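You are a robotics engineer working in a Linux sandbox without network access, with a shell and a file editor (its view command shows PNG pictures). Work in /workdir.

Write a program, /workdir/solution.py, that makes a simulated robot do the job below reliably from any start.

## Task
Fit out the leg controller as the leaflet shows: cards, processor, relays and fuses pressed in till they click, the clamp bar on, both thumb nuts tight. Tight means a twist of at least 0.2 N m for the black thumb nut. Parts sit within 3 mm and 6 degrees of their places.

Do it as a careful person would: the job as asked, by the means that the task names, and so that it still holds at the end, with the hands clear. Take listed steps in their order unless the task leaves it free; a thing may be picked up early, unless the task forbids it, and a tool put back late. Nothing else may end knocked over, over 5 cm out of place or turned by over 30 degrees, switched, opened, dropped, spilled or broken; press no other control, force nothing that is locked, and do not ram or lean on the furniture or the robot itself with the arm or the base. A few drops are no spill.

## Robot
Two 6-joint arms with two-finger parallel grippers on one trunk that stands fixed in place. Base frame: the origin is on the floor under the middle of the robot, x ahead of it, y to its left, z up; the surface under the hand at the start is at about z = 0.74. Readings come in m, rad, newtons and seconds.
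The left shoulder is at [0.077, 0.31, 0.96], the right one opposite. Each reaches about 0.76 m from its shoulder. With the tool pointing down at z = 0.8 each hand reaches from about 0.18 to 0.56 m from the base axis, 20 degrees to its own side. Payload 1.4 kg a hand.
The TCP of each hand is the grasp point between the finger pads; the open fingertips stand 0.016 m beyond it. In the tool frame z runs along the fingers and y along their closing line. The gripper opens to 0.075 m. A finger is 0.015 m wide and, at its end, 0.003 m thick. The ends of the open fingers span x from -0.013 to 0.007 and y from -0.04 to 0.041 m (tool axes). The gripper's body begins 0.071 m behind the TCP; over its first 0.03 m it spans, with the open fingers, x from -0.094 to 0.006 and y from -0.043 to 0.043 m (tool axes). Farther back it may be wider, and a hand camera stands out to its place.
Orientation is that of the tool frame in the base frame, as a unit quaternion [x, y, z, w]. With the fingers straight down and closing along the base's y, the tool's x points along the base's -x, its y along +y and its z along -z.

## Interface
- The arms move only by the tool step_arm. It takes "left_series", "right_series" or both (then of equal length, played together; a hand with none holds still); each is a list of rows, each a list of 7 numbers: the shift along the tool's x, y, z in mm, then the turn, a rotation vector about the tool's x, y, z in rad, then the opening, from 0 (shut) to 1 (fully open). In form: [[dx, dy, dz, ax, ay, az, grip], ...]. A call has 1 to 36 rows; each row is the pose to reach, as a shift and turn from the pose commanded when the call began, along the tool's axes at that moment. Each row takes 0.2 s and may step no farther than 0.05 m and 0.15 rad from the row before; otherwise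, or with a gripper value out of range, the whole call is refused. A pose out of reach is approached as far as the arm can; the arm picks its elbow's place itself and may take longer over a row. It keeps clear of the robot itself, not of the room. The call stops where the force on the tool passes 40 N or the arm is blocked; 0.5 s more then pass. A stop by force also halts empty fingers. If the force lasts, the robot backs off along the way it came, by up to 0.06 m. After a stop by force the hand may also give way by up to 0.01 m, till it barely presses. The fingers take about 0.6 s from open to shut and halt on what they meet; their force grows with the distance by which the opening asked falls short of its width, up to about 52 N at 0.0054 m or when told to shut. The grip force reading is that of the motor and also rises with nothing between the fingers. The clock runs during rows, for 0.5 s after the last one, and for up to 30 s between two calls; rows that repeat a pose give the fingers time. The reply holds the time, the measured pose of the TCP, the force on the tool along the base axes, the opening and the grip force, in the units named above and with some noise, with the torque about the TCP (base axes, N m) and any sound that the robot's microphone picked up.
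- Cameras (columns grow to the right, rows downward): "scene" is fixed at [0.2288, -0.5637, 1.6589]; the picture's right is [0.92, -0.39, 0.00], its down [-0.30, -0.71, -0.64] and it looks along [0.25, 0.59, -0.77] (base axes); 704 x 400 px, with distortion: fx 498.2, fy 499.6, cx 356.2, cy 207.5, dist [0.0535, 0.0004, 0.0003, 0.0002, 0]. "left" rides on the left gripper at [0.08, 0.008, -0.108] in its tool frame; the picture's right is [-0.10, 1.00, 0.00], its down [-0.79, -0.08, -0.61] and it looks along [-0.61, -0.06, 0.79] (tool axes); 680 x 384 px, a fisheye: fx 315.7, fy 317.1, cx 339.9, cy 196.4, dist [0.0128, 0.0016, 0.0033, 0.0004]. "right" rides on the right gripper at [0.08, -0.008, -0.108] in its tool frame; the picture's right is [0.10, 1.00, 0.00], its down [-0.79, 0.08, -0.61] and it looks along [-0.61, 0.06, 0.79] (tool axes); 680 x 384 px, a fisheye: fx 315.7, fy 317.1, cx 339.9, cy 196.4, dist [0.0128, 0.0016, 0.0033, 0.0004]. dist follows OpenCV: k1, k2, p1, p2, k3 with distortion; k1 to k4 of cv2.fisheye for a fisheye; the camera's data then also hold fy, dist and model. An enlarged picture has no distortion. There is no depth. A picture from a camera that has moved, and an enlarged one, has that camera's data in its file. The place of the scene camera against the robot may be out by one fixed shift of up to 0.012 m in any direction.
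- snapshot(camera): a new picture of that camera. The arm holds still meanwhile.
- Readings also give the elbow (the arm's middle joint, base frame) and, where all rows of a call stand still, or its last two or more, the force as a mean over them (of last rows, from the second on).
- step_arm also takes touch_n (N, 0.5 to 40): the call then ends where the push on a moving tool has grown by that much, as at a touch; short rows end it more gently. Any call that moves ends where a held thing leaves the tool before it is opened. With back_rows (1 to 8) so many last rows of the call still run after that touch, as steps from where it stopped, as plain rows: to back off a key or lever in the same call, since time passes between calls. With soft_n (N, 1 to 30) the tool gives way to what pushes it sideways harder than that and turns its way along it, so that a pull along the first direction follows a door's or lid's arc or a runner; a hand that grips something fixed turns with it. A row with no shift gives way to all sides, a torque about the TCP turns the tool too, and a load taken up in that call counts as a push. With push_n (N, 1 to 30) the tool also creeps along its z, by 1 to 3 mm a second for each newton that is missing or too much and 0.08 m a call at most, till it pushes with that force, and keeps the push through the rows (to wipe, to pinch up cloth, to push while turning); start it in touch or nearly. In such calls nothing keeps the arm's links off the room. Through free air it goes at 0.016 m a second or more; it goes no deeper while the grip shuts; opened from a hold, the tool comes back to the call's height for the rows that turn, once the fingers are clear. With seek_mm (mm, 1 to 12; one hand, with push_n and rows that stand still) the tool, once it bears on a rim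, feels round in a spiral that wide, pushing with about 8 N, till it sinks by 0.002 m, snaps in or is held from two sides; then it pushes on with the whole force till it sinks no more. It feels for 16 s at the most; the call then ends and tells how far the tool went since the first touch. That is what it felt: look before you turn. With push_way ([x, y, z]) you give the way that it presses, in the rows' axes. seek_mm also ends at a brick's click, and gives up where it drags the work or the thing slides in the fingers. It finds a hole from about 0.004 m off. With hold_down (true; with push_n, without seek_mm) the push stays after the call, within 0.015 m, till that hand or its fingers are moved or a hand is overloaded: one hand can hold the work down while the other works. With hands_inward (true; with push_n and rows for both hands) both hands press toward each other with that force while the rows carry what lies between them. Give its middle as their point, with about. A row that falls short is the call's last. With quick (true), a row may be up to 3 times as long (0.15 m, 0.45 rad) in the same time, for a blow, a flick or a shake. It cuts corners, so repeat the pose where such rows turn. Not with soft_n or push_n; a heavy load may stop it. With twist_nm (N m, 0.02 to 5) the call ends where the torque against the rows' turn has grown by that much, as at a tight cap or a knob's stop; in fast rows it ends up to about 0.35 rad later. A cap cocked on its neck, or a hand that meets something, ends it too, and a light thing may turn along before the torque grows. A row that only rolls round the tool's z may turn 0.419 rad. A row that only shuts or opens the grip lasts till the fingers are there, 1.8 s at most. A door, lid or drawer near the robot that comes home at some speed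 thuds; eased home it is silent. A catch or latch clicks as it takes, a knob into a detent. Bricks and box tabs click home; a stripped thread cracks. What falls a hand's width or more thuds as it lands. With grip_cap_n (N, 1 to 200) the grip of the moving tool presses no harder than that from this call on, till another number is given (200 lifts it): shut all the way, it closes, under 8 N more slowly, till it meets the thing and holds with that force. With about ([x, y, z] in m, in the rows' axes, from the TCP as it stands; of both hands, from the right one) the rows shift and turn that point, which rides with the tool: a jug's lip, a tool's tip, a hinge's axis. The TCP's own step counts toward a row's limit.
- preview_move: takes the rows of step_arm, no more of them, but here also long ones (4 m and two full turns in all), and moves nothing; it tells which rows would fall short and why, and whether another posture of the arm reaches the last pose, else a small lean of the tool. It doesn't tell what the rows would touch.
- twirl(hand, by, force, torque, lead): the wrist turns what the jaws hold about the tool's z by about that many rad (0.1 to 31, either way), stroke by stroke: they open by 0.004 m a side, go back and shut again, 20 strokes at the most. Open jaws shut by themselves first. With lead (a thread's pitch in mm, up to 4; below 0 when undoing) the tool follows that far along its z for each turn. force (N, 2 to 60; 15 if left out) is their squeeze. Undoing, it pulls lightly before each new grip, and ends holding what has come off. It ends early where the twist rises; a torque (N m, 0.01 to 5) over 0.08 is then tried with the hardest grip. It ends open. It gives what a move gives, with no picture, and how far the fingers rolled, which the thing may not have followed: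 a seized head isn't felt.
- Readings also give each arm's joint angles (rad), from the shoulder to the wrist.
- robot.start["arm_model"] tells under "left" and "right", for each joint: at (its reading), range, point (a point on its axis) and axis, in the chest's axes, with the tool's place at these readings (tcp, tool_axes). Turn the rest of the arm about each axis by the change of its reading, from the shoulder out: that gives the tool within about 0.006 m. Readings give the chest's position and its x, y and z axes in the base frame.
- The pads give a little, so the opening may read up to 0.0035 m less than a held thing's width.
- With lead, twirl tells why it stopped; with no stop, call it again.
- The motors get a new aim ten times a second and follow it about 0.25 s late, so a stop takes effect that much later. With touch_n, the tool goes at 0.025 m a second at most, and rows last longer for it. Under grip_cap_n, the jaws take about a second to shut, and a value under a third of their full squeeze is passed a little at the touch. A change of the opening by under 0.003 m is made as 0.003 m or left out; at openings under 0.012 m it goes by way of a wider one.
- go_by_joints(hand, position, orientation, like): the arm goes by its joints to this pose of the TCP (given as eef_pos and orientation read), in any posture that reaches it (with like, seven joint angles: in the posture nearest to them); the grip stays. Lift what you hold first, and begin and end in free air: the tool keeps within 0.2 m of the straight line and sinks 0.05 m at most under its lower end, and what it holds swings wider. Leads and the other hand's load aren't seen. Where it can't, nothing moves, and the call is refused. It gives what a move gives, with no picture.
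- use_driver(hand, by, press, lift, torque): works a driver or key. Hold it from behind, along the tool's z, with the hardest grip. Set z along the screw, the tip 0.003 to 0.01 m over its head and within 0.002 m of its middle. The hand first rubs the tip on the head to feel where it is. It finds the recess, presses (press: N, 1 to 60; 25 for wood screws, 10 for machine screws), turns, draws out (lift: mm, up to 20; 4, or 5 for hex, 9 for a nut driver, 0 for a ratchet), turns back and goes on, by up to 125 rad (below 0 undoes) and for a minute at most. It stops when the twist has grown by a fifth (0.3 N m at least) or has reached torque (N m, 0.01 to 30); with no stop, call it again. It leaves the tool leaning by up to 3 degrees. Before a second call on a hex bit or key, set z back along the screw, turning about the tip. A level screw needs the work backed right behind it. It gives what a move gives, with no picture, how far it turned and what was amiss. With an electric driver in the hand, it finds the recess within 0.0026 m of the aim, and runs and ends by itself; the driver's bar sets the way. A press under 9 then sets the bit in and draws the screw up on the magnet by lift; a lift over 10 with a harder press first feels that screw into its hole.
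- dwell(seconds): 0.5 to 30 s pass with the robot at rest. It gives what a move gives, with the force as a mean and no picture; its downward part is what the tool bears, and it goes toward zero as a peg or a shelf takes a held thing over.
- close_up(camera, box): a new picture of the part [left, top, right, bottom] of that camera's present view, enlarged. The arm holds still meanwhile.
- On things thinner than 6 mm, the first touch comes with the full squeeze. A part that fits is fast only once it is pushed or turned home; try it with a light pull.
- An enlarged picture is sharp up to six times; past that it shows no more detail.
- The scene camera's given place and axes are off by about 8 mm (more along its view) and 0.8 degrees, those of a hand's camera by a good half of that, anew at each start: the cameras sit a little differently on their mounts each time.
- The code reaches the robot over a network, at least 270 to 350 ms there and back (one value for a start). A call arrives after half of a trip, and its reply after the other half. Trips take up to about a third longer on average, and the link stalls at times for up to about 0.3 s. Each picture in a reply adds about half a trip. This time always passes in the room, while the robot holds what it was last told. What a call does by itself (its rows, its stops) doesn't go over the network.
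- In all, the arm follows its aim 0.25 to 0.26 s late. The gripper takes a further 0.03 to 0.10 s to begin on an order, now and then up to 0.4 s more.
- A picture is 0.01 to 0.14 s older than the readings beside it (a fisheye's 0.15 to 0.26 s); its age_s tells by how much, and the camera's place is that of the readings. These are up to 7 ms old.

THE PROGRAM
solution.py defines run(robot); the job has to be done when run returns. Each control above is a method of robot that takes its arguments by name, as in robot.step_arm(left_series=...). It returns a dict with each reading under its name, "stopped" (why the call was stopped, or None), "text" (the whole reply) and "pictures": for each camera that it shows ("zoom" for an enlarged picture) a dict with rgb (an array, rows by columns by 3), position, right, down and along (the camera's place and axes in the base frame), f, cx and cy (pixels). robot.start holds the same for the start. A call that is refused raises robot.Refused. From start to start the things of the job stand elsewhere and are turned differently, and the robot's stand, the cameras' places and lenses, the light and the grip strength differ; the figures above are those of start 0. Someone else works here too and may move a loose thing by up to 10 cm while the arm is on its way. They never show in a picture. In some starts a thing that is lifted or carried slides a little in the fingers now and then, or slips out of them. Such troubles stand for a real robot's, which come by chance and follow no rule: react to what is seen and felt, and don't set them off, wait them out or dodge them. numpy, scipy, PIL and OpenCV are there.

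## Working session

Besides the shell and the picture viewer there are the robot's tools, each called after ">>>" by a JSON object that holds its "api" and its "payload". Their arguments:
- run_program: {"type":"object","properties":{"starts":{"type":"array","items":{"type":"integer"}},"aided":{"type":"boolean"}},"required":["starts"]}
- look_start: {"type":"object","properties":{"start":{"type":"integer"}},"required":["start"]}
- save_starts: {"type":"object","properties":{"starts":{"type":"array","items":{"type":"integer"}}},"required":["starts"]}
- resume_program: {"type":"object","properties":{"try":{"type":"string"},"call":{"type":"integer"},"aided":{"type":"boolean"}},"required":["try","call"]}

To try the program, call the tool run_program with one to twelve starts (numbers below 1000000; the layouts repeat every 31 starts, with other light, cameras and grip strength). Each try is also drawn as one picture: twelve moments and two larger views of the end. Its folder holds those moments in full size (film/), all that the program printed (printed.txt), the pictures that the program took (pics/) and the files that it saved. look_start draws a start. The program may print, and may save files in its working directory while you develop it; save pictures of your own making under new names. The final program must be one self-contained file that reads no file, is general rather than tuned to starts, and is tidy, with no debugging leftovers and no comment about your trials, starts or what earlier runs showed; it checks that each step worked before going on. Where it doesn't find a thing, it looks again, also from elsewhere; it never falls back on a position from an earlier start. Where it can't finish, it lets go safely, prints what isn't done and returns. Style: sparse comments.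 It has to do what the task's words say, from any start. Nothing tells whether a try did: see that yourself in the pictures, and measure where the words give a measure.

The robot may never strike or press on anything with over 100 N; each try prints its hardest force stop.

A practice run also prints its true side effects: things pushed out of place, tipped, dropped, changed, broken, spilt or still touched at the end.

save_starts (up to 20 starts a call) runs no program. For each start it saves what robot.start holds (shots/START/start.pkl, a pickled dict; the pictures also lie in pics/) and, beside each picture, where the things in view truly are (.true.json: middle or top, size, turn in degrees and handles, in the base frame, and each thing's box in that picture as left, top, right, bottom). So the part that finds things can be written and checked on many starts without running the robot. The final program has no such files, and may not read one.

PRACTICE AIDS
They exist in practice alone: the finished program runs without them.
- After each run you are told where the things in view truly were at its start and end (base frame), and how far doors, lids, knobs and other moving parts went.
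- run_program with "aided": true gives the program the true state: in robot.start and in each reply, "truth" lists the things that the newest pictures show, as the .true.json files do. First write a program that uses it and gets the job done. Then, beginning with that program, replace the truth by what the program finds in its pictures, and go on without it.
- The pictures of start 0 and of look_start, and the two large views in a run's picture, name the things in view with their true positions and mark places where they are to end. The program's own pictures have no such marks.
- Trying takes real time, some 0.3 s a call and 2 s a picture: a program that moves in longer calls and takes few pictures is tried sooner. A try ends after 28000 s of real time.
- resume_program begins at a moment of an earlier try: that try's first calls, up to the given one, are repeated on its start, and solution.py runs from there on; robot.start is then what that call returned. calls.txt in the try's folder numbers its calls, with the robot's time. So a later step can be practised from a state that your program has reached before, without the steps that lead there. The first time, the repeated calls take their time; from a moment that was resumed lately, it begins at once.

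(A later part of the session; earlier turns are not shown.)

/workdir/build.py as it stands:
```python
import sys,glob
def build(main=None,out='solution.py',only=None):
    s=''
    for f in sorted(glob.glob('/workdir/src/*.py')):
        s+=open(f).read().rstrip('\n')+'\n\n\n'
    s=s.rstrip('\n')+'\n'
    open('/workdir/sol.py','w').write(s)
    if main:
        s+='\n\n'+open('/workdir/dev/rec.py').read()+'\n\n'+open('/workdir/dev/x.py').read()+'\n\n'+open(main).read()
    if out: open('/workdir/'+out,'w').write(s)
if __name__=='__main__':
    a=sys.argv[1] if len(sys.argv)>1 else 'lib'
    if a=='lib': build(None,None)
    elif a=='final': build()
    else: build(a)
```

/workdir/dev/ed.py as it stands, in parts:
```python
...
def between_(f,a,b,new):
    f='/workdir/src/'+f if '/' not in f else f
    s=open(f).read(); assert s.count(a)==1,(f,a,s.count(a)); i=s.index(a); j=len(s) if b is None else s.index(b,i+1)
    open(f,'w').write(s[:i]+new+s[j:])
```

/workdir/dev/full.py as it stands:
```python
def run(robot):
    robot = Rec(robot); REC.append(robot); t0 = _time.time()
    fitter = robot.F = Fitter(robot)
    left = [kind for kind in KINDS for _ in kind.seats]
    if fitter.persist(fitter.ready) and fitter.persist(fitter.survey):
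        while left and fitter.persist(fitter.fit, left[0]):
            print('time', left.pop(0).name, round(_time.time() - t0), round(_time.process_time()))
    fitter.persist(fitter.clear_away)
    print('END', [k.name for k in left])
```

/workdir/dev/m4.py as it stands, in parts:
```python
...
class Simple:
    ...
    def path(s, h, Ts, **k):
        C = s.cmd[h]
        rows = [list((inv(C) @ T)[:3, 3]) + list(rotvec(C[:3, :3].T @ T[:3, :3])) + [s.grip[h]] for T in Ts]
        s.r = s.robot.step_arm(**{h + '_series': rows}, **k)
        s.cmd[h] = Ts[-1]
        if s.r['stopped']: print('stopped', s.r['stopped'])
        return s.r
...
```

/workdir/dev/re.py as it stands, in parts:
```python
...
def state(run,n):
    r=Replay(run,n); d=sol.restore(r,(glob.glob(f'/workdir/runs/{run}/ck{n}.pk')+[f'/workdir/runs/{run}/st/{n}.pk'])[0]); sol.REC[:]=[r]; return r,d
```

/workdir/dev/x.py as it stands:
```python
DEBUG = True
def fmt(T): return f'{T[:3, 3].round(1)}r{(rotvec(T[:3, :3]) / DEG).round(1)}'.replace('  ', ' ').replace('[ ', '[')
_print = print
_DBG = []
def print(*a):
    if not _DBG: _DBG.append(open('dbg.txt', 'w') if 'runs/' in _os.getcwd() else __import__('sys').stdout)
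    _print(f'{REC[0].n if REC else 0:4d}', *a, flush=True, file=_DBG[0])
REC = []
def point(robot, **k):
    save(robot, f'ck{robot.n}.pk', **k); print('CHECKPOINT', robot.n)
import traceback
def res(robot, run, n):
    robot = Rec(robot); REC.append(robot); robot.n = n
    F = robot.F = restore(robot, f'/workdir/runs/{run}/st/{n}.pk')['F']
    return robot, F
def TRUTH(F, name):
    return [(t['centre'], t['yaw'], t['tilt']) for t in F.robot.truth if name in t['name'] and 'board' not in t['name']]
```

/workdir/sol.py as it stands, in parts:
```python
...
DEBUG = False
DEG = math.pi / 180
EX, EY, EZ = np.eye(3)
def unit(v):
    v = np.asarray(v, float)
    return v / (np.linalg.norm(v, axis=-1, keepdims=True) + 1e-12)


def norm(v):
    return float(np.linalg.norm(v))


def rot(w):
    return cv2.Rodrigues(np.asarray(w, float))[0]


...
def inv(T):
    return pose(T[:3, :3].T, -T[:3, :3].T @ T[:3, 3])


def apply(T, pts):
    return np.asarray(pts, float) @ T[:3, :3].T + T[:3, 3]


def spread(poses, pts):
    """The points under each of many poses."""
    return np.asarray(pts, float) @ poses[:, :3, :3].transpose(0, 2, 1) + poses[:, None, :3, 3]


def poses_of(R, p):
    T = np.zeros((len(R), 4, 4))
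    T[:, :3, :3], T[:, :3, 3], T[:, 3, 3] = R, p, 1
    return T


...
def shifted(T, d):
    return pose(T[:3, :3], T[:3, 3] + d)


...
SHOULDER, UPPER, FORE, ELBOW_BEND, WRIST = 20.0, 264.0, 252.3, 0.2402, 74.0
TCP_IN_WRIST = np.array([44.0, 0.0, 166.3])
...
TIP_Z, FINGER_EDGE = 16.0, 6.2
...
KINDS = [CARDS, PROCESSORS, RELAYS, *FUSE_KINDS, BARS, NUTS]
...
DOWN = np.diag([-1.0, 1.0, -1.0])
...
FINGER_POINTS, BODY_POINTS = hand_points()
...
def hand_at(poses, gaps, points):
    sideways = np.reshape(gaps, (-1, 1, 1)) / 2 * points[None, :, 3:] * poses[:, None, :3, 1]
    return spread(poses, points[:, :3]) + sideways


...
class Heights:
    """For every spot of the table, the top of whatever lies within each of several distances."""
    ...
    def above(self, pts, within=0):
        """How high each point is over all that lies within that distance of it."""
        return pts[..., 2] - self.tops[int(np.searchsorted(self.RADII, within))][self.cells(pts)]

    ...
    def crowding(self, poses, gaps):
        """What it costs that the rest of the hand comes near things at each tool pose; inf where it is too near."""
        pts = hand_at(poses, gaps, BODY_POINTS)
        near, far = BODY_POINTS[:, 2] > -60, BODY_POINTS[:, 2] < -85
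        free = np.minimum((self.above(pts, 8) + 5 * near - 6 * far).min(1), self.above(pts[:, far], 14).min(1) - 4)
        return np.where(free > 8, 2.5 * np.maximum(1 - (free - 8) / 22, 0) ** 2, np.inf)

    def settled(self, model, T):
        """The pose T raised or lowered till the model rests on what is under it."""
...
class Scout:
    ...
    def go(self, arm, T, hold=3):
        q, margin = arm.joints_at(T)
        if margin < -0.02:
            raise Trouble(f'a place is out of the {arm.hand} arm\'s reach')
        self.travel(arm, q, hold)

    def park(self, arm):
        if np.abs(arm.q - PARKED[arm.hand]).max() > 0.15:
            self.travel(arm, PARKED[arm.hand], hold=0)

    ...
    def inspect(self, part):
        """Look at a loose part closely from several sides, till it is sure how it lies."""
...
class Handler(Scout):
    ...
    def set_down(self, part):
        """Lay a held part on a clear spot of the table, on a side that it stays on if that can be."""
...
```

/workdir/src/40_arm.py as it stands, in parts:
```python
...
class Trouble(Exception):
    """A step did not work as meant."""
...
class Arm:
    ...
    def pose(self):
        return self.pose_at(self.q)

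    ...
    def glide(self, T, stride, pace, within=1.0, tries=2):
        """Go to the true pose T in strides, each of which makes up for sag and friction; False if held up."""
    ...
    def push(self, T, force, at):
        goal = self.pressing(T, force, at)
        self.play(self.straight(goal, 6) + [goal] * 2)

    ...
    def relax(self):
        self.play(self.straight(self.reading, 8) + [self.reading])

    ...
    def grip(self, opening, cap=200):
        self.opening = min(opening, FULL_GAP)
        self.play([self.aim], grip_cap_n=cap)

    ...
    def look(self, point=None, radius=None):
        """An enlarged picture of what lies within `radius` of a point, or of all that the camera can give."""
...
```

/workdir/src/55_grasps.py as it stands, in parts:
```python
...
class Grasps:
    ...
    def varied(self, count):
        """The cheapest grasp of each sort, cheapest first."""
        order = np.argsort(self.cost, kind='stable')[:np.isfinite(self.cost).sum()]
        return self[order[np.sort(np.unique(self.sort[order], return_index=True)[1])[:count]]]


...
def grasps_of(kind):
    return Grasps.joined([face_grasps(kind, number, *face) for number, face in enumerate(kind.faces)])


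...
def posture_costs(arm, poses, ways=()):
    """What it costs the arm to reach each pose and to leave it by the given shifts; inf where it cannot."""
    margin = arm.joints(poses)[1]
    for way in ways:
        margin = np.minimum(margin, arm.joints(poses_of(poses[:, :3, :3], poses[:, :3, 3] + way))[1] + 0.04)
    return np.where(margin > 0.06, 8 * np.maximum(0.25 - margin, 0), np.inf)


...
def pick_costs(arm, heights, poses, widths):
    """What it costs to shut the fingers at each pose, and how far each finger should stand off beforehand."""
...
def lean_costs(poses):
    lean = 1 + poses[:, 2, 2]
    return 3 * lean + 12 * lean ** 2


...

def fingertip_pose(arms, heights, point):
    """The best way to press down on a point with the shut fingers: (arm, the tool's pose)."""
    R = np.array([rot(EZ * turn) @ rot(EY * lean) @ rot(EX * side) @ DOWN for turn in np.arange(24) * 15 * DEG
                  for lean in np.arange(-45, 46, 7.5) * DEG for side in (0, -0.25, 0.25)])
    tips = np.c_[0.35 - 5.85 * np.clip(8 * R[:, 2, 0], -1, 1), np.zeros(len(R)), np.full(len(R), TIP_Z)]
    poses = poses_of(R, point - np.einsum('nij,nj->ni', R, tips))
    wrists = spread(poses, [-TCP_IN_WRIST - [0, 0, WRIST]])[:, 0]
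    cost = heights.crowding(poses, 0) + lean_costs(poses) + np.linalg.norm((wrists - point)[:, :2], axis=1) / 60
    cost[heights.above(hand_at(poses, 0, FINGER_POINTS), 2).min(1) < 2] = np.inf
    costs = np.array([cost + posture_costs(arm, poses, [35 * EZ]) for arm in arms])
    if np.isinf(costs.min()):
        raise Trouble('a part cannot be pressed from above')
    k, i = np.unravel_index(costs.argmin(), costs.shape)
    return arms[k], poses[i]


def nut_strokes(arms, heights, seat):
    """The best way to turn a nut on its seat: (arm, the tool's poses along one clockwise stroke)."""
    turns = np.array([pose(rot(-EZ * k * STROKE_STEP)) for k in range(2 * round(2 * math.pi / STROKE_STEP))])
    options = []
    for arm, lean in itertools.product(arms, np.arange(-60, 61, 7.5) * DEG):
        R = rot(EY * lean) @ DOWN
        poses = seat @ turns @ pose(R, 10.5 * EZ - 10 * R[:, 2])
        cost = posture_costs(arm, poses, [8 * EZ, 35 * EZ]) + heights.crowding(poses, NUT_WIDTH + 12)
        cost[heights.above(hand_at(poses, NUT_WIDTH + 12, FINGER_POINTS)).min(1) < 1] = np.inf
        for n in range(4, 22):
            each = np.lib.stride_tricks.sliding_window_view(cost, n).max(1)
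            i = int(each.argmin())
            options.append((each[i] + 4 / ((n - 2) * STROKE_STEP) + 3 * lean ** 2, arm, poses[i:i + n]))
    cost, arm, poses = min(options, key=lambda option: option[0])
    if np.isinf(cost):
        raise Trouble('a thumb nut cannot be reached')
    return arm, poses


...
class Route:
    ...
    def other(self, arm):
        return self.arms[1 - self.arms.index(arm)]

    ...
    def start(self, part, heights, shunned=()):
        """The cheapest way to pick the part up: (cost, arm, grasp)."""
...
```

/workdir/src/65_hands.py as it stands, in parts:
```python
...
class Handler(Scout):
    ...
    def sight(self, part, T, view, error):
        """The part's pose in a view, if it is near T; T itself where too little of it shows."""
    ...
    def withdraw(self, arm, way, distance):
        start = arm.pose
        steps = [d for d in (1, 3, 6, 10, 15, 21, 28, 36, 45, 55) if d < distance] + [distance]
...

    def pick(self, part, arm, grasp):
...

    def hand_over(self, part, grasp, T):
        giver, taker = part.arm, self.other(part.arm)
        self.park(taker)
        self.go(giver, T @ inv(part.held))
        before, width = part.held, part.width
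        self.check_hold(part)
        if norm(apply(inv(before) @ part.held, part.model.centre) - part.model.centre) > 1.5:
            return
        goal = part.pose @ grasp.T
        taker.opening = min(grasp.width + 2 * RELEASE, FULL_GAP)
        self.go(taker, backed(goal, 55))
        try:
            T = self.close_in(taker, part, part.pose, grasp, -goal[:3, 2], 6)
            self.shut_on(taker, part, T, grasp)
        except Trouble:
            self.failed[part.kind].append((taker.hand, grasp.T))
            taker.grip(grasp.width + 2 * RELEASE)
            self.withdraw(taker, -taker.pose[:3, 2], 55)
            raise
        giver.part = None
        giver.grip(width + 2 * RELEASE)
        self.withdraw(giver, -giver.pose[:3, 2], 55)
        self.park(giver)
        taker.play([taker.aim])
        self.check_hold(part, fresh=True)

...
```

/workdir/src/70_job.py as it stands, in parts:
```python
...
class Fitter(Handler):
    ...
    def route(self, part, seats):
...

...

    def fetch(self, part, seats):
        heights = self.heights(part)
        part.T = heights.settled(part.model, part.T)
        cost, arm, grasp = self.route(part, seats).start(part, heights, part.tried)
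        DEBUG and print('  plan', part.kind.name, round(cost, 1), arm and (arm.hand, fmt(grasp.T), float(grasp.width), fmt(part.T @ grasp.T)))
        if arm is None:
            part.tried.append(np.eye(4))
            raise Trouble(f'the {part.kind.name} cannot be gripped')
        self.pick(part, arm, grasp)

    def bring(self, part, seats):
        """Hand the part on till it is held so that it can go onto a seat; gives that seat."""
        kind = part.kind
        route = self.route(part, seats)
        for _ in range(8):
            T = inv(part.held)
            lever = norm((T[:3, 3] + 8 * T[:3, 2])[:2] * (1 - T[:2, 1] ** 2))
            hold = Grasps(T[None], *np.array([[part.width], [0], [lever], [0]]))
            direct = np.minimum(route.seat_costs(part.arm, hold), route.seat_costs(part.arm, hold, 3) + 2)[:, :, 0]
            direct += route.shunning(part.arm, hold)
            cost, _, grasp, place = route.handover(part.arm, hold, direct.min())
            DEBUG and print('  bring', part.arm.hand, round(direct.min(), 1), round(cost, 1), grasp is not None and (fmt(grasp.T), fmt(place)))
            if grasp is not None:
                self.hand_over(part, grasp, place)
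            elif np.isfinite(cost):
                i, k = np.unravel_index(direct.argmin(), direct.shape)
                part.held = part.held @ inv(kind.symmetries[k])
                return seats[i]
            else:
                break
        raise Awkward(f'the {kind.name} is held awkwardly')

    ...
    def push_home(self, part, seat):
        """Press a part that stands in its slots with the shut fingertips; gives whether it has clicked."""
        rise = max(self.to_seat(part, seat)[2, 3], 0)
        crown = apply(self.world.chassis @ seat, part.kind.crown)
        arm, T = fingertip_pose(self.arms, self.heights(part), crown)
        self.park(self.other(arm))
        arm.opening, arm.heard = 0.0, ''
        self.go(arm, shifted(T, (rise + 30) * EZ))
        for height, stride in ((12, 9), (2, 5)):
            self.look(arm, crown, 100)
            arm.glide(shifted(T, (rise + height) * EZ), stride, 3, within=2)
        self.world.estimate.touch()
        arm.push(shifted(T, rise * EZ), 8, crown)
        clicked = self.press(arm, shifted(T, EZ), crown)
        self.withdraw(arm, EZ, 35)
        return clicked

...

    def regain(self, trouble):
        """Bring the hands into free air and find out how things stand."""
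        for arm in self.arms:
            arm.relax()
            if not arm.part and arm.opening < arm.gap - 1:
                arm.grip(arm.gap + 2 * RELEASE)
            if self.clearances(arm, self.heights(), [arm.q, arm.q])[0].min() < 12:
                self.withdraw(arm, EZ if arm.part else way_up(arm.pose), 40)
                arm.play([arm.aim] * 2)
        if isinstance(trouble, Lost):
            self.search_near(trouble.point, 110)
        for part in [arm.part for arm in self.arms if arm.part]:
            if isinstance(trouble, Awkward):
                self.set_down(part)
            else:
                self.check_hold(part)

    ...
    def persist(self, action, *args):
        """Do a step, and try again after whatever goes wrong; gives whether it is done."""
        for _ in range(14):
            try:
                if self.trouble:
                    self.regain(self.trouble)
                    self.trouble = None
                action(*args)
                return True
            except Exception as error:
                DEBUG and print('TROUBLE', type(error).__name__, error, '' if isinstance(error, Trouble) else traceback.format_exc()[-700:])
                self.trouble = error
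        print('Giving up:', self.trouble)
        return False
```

View /workdir/tmp/a.png

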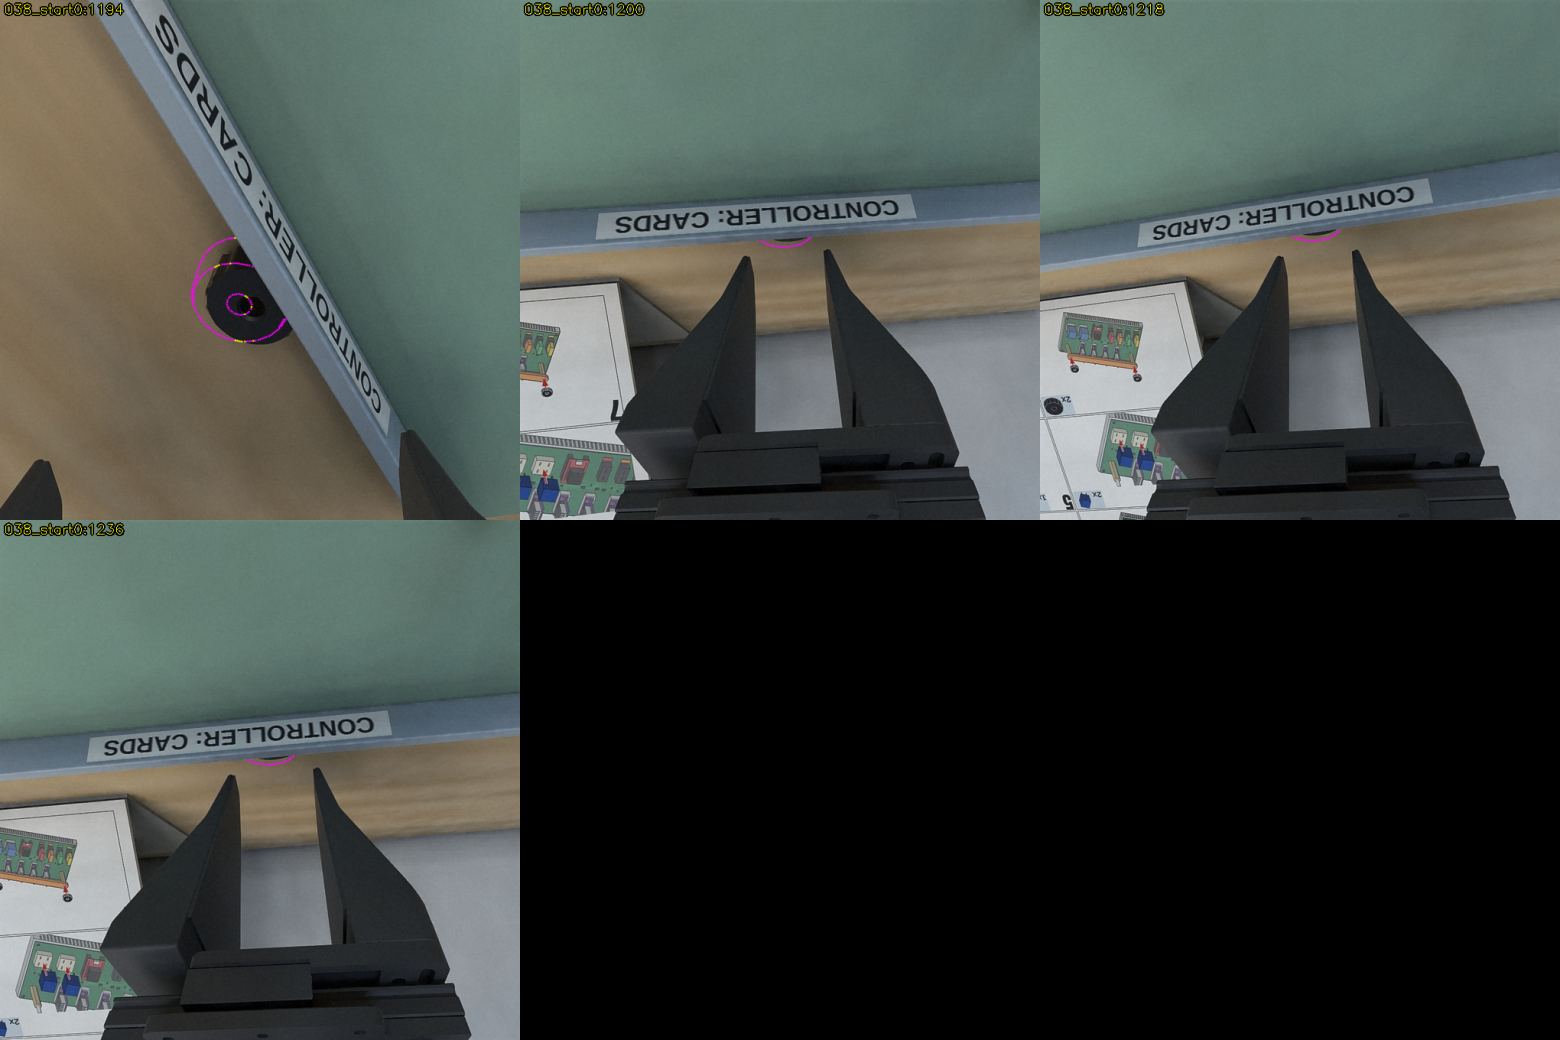

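```bash
cd /workdir && export OMP_NUM_THREADS=1 OPENBLAS_NUM_THREADS=1; python3 - <<'E'
import sys; sys.path.insert(0,'/workdir')
from dev.ed import *
between_('src/55_grasps.py',"def fingertip_pose(","def nut_strokes(",'''def fingertip_pose(arms, heights, point, shift=np.zeros(3)):
    """The best way to press down on a point with the shut fingers, and to shift it: (arm, the tool's pose)."""
    R = np.array([rot(EZ * turn) @ rot(EY * lean) @ rot(EX * side) @ DOWN for turn in np.arange(24) * 15 * DEG
                  for lean in np.arange(-45, 46, 7.5) * DEG for side in np.arange(-4, 5) * 0.22])
    tips = np.c_[[0.35, 0] - [5.85, 3] * np.clip(8 * R[:, 2, :2], -1, 1), np.full(len(R), TIP_Z)]
    poses = poses_of(R, point - np.einsum('nij,nj->ni', R, tips))
    wrists = spread(poses, [-TCP_IN_WRIST - [0, 0, WRIST]])[:, 0]
    cost = lean_costs(poses) + np.linalg.norm((wrists - point)[:, :2], axis=1) / 60
    costs = np.array([cost + posture_costs(arm, poses, [35 * EZ, shift, shift + 35 * EZ]) for arm in arms])
    shares = np.linspace(0, 1, int(norm(shift) / 10) + 1)
    for share in shares:
        i = np.flatnonzero(np.isfinite(costs.min(0)))
        there = poses_of(R[i], poses[i, :3, 3] + share * shift)
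        clear = heights.above(hand_at(there, 0, FINGER_POINTS), 2).min(1) > 2
        costs[:, i] += np.where(clear, heights.crowding(there, 0) / len(shares), np.inf)
    k, i = np.unravel_index(costs.argmin(), costs.shape)
    return (arms[k], poses[i]) if np.isfinite(costs[k, i]) else (None, None)


def free_shifts(arms, heights, part):
    """The shifts by which a part can slide, first those that leave it easiest to grip."""
    wire, grasps, options = apply(part.T, part.model.wire(2.0)), grasps_of(part.kind).varied(600), []
    for k in range(16):
        steps = np.arange(0, 91, 3)[:, None] * rot(EZ * k * math.pi / 8)[:, 0]
        caught = (heights.above(wire + steps[:, None]) < -1.5).sum(1)
        for i in range(5, len(steps), 5):
            if caught[:i].max() <= caught[0] and not caught[i]:
                poses = heights.settled(part.model, shifted(part.T, steps[i])) @ grasps.T
                costs = np.min([pick_costs(arm, heights, poses, grasps.width)[0] for arm in arms], axis=0)
                options.append((np.minimum(np.sort(costs)[:12], 15).mean() + 0.02 * norm(steps[i]), steps[i]))
    DEBUG and print('    shifts', [(round(c, 1), s[:2].round()) for c, s in sorted(options, key=lambda option: option[0])[:4]])
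    return [shift for _, shift in sorted(options, key=lambda option: option[0])]


''')
sub('src/65_hands.py',"    def hand_over(self, part, grasp, T):",'''    def drag(self, part):
        """Slide a part, with the fingertips on its top, to a handier place; gives whether that could be tried."""
        heights, top = self.heights(part), apply(part.T, part.kind.body)
        top -= Heights([(part.model, part.T)]).above(top) * EZ
        for shift in free_shifts(self.arms, heights, part)[:20]:
            arm, T = fingertip_pose(self.arms, heights, top, shift)
            if arm:
                break
        else:
            return False
        DEBUG and print('    drag', arm.hand, top.round(), shift.round(), fmt(T))
        self.park(self.other(arm))
        arm.opening = 0.0
        self.go(arm, shifted(T, 35 * EZ))
        for height, stride in ((12, 9), (2, 5)):
            before = part.centre
            part.T = self.sight(part, part.T, self.look(arm, top, 100), 4)
            T, top = shifted(T, part.centre - before), top + part.centre - before
            arm.glide(shifted(T, height * EZ), stride, 3, within=2)
        ahead = gone = np.zeros(3)
        while norm(shift - gone) > 5 and norm(ahead - gone) < 40 and norm(ahead) < norm(shift) + 40:
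            arm.push(shifted(T, ahead), 5, top + ahead)
            gone = (arm.pose[:3, 3] - T[:3, 3]) * [1, 1, 0]
            ahead = ahead + unit(shift - gone) * min(norm(shift - gone), 15)
            DEBUG and print('      gone', gone.round(1), arm.force)
        arm.relax()
        self.withdraw(arm, EZ, 35)
        part.T, part.tried = shifted(part.T, gone), []
        return True

    def hand_over(self, part, grasp, T):''')
between_('src/70_job.py',"    def fetch(self, part, seats):","    def bring(",'''    def fetch(self, part, seats):
        for drags_left in (2, 1, 0):
            heights = self.heights(part)
            part.T = heights.settled(part.model, part.T)
            cost, arm, grasp = self.route(part, seats).start(part, heights, part.tried)
            DEBUG and print('  plan', part.kind.name, round(cost, 1), arm and (arm.hand, fmt(grasp.T), float(grasp.width), fmt(part.T @ grasp.T)))
            if (arm and len(part.tried) < 3) or not (drags_left and self.drag(part)):
                break
            self.inspect(part)
        if arm is None:
            part.tried.append(np.eye(4))
            raise Trouble(f'the {part.kind.name} cannot be gripped')
        self.pick(part, arm, grasp)

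''')
sub('src/70_job.py',"""        self.park(self.other(arm))
        arm.opening, arm.heard = 0.0, ''
""","""        if arm is None:
            raise Trouble(f'the {part.kind.name} cannot be pressed from above')
        self.park(self.other(arm))
        arm.opening, arm.heard = 0.0, ''
""")
E
python3 build.py; dev/lg 038_start8 520 540 | head -8; dev/lg 038_start14 748 765 | head; ls runs/038_start8/st | sort -n | awk '$1+0>515 && $1+0<540' | tr '\n' ' '; echo; ls runs/038_start14/st | sort -n | awk '$1+0>745 && $1+0<765' | tr '\n' ' '
```

```text
 523 press 12 [-0.5 -1.4 -2.2]r[0.1 -0.1 0.3] [-0.96 0.89 13.04] 0.18
 524 press 15 [1. -1.9 -1.4]r[0. 0.2 0.4] [-1.58 1.1 15.2 ] 0.22
 525 ! None snap
 525 press 18 [4. -0.5 1.9]r[-0.4 0.6 0.6] [ 0.49 0.24 17.19] 0.25
 527 time red fuse 588 65
 532 inspect orange fuse 0.66 0.6 [628.6 -372.5 745.2]r[-118.6 -14.8 -119.1] 4 [-4.4 -5.3 -0.2]
 532 plan orange fuse inf None
 532 TROUBLE Trouble the orange fuse cannot be gripped 
 749 time red fuse 860 91
 755 inspect orange fuse 0.8 0.54 [734.3 -347.8 746.1]r[-118.4 -13.4 -122.2] 2 [-0.9 -2.7 1.2]
 755 plan orange fuse inf None
 755 TROUBLE Trouble the orange fuse cannot be gripped 
 761 inspect orange fuse 0.77 0.58 [734.6 -348.7 745.8]r[-118.6 -13.7 -122. ] 0 [ 0.3 -0.9 1.6]
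 761 plan orange fuse inf None
 761 TROUBLE Trouble the orange fuse cannot be gripped 
516.pk 529.pk 531.pk 535.pk 537.pk 
751.pk 754.pk 758.pk 760.pk 764.pk 
```

```bash
cd /workdir && cat > dev/p2.py <<'E'
def run(robot):
    s = _os.getcwd().split('_start')[1].split('/')[0]
    robot, F = res(robot, '038_start' + s, {'8': 529, '14': 751}[s])
    kind = [k for k in KINDS if k.name == 'orange fuse'][0]
    print(F.persist(F.fit, kind), TRUTH(F, 'orange blade'))
E
python3 build.py dev/p2.py
```

```text
(no output)
```

>>> {"api": "resume_program", "payload": {"try": "038_start8", "call": 529, "aided": true}}

```text
start 8: the program ran to its end; ended at 1328 s after 78 calls; force stops 0; side effects: none; picture: runs/042_start8/film.png
truly, at the start (base frame, m): leg controller chassis middle [0.511, 0.059, 0.785], turned 160.0 degrees; orange clamp bar middle [0.523, 0.33, 0.763], turned -83.0 degrees; purple motor card middle [0.447, 0.403, 0.775], turned -83.0 degrees; purple motor card middle [0.454, 0.347, 0.775], turned -83.0 degrees; purple motor card middle [0.501, 0.274, 0.764], turned -173.0 degrees; purple motor card middle [0.467, 0.236, 0.775], turned -83.0 degrees; yellow blade fuse middle [0.462, -0.382, 0.744], turned -46.0 degrees; green blade fuse middle [0.51, -0.137, 0.755], turned 35.0 degrees; orange blade fuse middle [0.635, -0.369, 0.744], turned -165.0 degrees; red blade fuse middle [0.559, -0.092, 0.75], turned 89.0 degrees; blue power relay middle [0.516, -0.255, 0.762], turned -19.0 degrees; blue power relay middle [0.597, -0.094, 0.758], turned 90.0 degrees; red processor module middle [0.555, -0.158, 0.764], turned -90.0 degrees; black thumb nut middle [0.413, 0.464, 0.753], turned 18.0 degrees; black thumb nut middle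 [0.567, 0.318, 0.758], turned 3.0 degrees; motor card board middle [0.514, 0.329, 0.753], turned -83.0 degrees
truly, at the end (base frame, m): leg controller chassis middle [0.511, 0.059, 0.785], turned 160.0 degrees; orange clamp bar middle [0.523, 0.33, 0.763], turned -82.0 degrees; purple motor card middle [0.511, 0.014, 0.787], turned 160.0 degrees; purple motor card middle [0.477, 0.026, 0.787], turned 160.0 degrees; purple motor card middle [0.545, 0.002, 0.787], turned 160.0 degrees; purple motor card middle [0.443, 0.038, 0.787], turned 160.0 degrees; yellow blade fuse middle [0.462, -0.382, 0.744], turned -46.0 degrees; green blade fuse middle [0.51, -0.137, 0.755], turned 35.0 degrees; orange blade fuse middle [0.571, 0.077, 0.78], turned -20.0 degrees; red blade fuse middle [0.546, 0.086, 0.78], turned -20.0 degrees; blue power relay middle [0.465, 0.116, 0.781], turned -20.0 degrees; blue power relay middle [0.43, 0.129, 0.781], turned 160.0 degrees; red processor module middle [0.507, 0.1, 0.777], turned 160.0 degrees; black thumb nut middle [0.413, 0.464, 0.753], turned 18.0 degrees; black thumb nut middle [0.567, 0.318, 0.758], turned 3.0 degrees; controller leaflet middle [0.802, 0.07, 0.873], turned -84.0 degrees
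```

```bash
cd /workdir; W=220 dev/lg 042_start8 | head -60
```

```text
 533 inspect orange fuse 0.67 0.58 [629.3 -373.2 744.9]r[-117.9 -15.4 -120. ] 4 [-3.7 -6.1 -0.5]
 533 plan orange fuse inf None
 533 shifts [(np.float64(15.3), array([15., 0.])), (np.float64(15.3), array([14., 6.])), (np.float64(15.3), array([-15., 0.])), (np.float64(15.3), array([-14., -6.]))]
 533 drag right [ 639. -371. 749.] [15. 0. 0.] [636.1 -370.7 765.8]r[0. 150. 0.]
 545 gone [-1.6 0.4 0. ] [0.59 0.03 4.86]
 546 gone [ 5.1 -0.8 0. ] [-6.38 0.63 6.12]
 547 gone [14.7 -0.9 0. ] [-8.63 0.56 6.43]
 553 inspect orange fuse 0.73 0.59 [644.5 -373.9 744.3]r[-10.9 88.4 11.9] 1 [-0.5 -1.1 2.1]
 553 plan orange fuse 9.5 ('right', '[-14.7 0. -1.4]r[0. 60. 0.]', 28.8, '[642.9 -374.4 759.1]r[-18.8 147.9 5.9]')
 564 miss [-2.2 -1.1 -1. ]
 565 shut 27.8 28.8
 568 bring right inf 5.7 ('[8.5 0. 31.2]r[173.9 0. -46.6]', '[342.3 -15.1 855.1]r[-21.5 41.9 90.4]')
 579 miss [0.2 0.3 0.3]
 580 shut 28.1 28.8
 585 bring left 1.5 1.5 False
 587 offset [-1.7 9.4 43.1]r[0.7 1. -1. ]
 591 offset [0.4 0.9 23.4]r[0.3 0. -0.1]
 598 landed [-0.8 -0. 11.8]r[-0.1 0.3 0.3] [0. 0.]
 601 offset [0.6 0.2 6.1]r[-0.4 -0.4 0.2]
 602 press 13 [-1.4 0.2 -2.2]r[-0.7 0.4 0.2]
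 603 ! None snap
 603 press 16 [0.2 -0.3 0.5]r[-0.5 0.1 0.2]
 607 True [([0.571, 0.077, 0.78], -20.0, 1)]
```

```bash
cd /workdir && export OMP_NUM_THREADS=1 OPENBLAS_NUM_THREADS=1; sed -i 's/wire, grasps, options = apply(part.T, part.model.wire(2.0)), grasps_of(part.kind).varied(600), \[\]/wire, grasps, options = apply(part.T, part.model.wire(2.0)), grasps_of(part.kind), []/; s/options.append((np.minimum(np.sort(costs)\[:12\], 15).mean()/options.append((np.minimum(np.sort(costs + grasps.cost)[:20], 15).mean()/' src/55_grasps.py; python3 build.py; cat > /tmp/a.py <<'E'
import sys; sys.path.insert(0,'/workdir')
from dev.re import *
from sol import *
print({k.name:len(grasps_of(k)) for k in KINDS})
for run,n in (('038_start8',535),('038_start14',758)):
    r,d=state(run,n); F=d['F']
    part=[p for p in F.world.parts if p.kind.name=='orange fuse'][0]
    H=F.heights(part); part.T=H.settled(part.model,part.T); t=time.time()
    S=free_shifts(F.arms,H,part); print(len(S),time.time()-t)
    top=apply(part.T, part.kind.body); top -= Heights([(part.model, part.T)]).above(top) * EZ
    for s in S[:4]:
        arm,T=fingertip_pose(F.arms,H,top,s); print(top,s,arm and sol.fmt(T),arm and math.acos(-T[2,2])/DEG,time.time()-t)
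E
python3 /tmp/a.py | sed 's/np.float64//g; s/array//g' | cut -c1-250
```

```text
   0 {'motor card': 5777, 'processor': 6648, 'relay': 15276, 'red fuse': 11208, 'orange fuse': 11208, 'green fuse': 11208, 'yellow fuse': 11208, 'clamp bar': 4052, 'thumb nut': 4046}Traceback (most recent call last):
  File "/tmp/a.py", line 8, in <module>
    H=F.heights(part); part.T=H.settled(part.model,part.T); t=time.time()
                                                              ^^^^
NameError: name 'time' is not defined. Did you forget to import 'time'?
```

```bash
cd /workdir && export OMP_NUM_THREADS=1 OPENBLAS_NUM_THREADS=1; sed -i '1s/import sys;/import sys,time;/' /tmp/a.py; python3 /tmp/a.py | sed 's/np.float64//g; s/array//g' | cut -c1-250 | tail -n +2
```

```text
 535     shifts [((2.5), ([-55., -23.])), ((2.6), ([-42., -17.])), ((2.7), ([-69., -29.])), ((3.0), ([-42., -42.]))]
 535 57 1.9748716354370117
 535 [ 638.06 -369.95  749.04] [-55.43 -22.96   0.  ] [637.3 -370.  766.4]r[56. 144.  4.] 25.62926934614362 2.130772829055786
 535 [ 638.06 -369.95  749.04] [-41.57 -17.22   0.  ] [637.3 -370.  766.4]r[56. 144.  4.] 25.62926934614362 2.2432992458343506
 535 [ 638.06 -369.95  749.04] [-69.29 -28.7    0.  ] [637.3 -370.  766.4]r[56. 144.  4.] 25.62926934614362 2.3665506839752197
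 535 [ 638.06 -369.95  749.04] [-42.43 -42.43   0.  ] [637.3 -370.  766.4]r[56. 144.  4.] 25.62926934614362 2.4894866943359375
 758     shifts [((7.0), ([-75.,   0.])), ((7.3), ([-83., -34.])), ((7.3), ([-83.,  34.])), ((8.0), ([-69.,  29.]))]
 758 96 2.8176109790802
 758 [ 743.78 -345.65  748.72] [-75.   0.   0.] [736.5 -344.1 763.2]r[116.7 89.5 30.7] 37.81521447863433 2.919930934906006
 758 [ 743.78 -345.65  748.72] [-83.15 -34.44   0.  ] [737.5 -340.3 763.8]r[120.8 88.5 39. ] 38.4423855134987 3.006098747253418
 758 [ 743.78 -345.65  748.72] [-83.15  34.44   0.  ] [736.5 -347.2 763.2]r[-116.7  89.5 -30.7] 37.81521447863434 3.0852243900299072
 758 [ 743.78 -345.65  748.72] [-69.29  28.7    0.  ] [736.5 -347.2 763.2]r[-116.7  89.5 -30.7] 37.81521447863434 3.168577194213867
```

```bash
cd /workdir && export OMP_NUM_THREADS=1 OPENBLAS_NUM_THREADS=1; python3 - <<'E'
import sys; sys.path.insert(0,'/workdir')
from dev.ed import *
sub('src/70_job.py',"    def regain(self, trouble):","    def regain(self, trouble, start_over):")
sub('src/70_job.py',"""            if isinstance(trouble, Awkward):
                self.set_down(part)
""","""            if start_over or isinstance(trouble, Awkward):
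                self.failed[part.kind].append((part.arm.hand, inv(part.held)))
                self.set_down(part)
""")
sub('src/70_job.py',"""        for _ in range(14):
            try:
                if self.trouble:
                    self.regain(self.trouble)
""","""        for attempt in range(18):
            try:
                if self.trouble:
                    self.regain(self.trouble, attempt % 5 == 4)
""")
E
python3 build.py dev/full.py; df -h /workdir | tail -1; du -sh runs/038_start0
```

```text
/dev/vda        252G  5.7G   76G   7% /
251M	runs/038_start0
```

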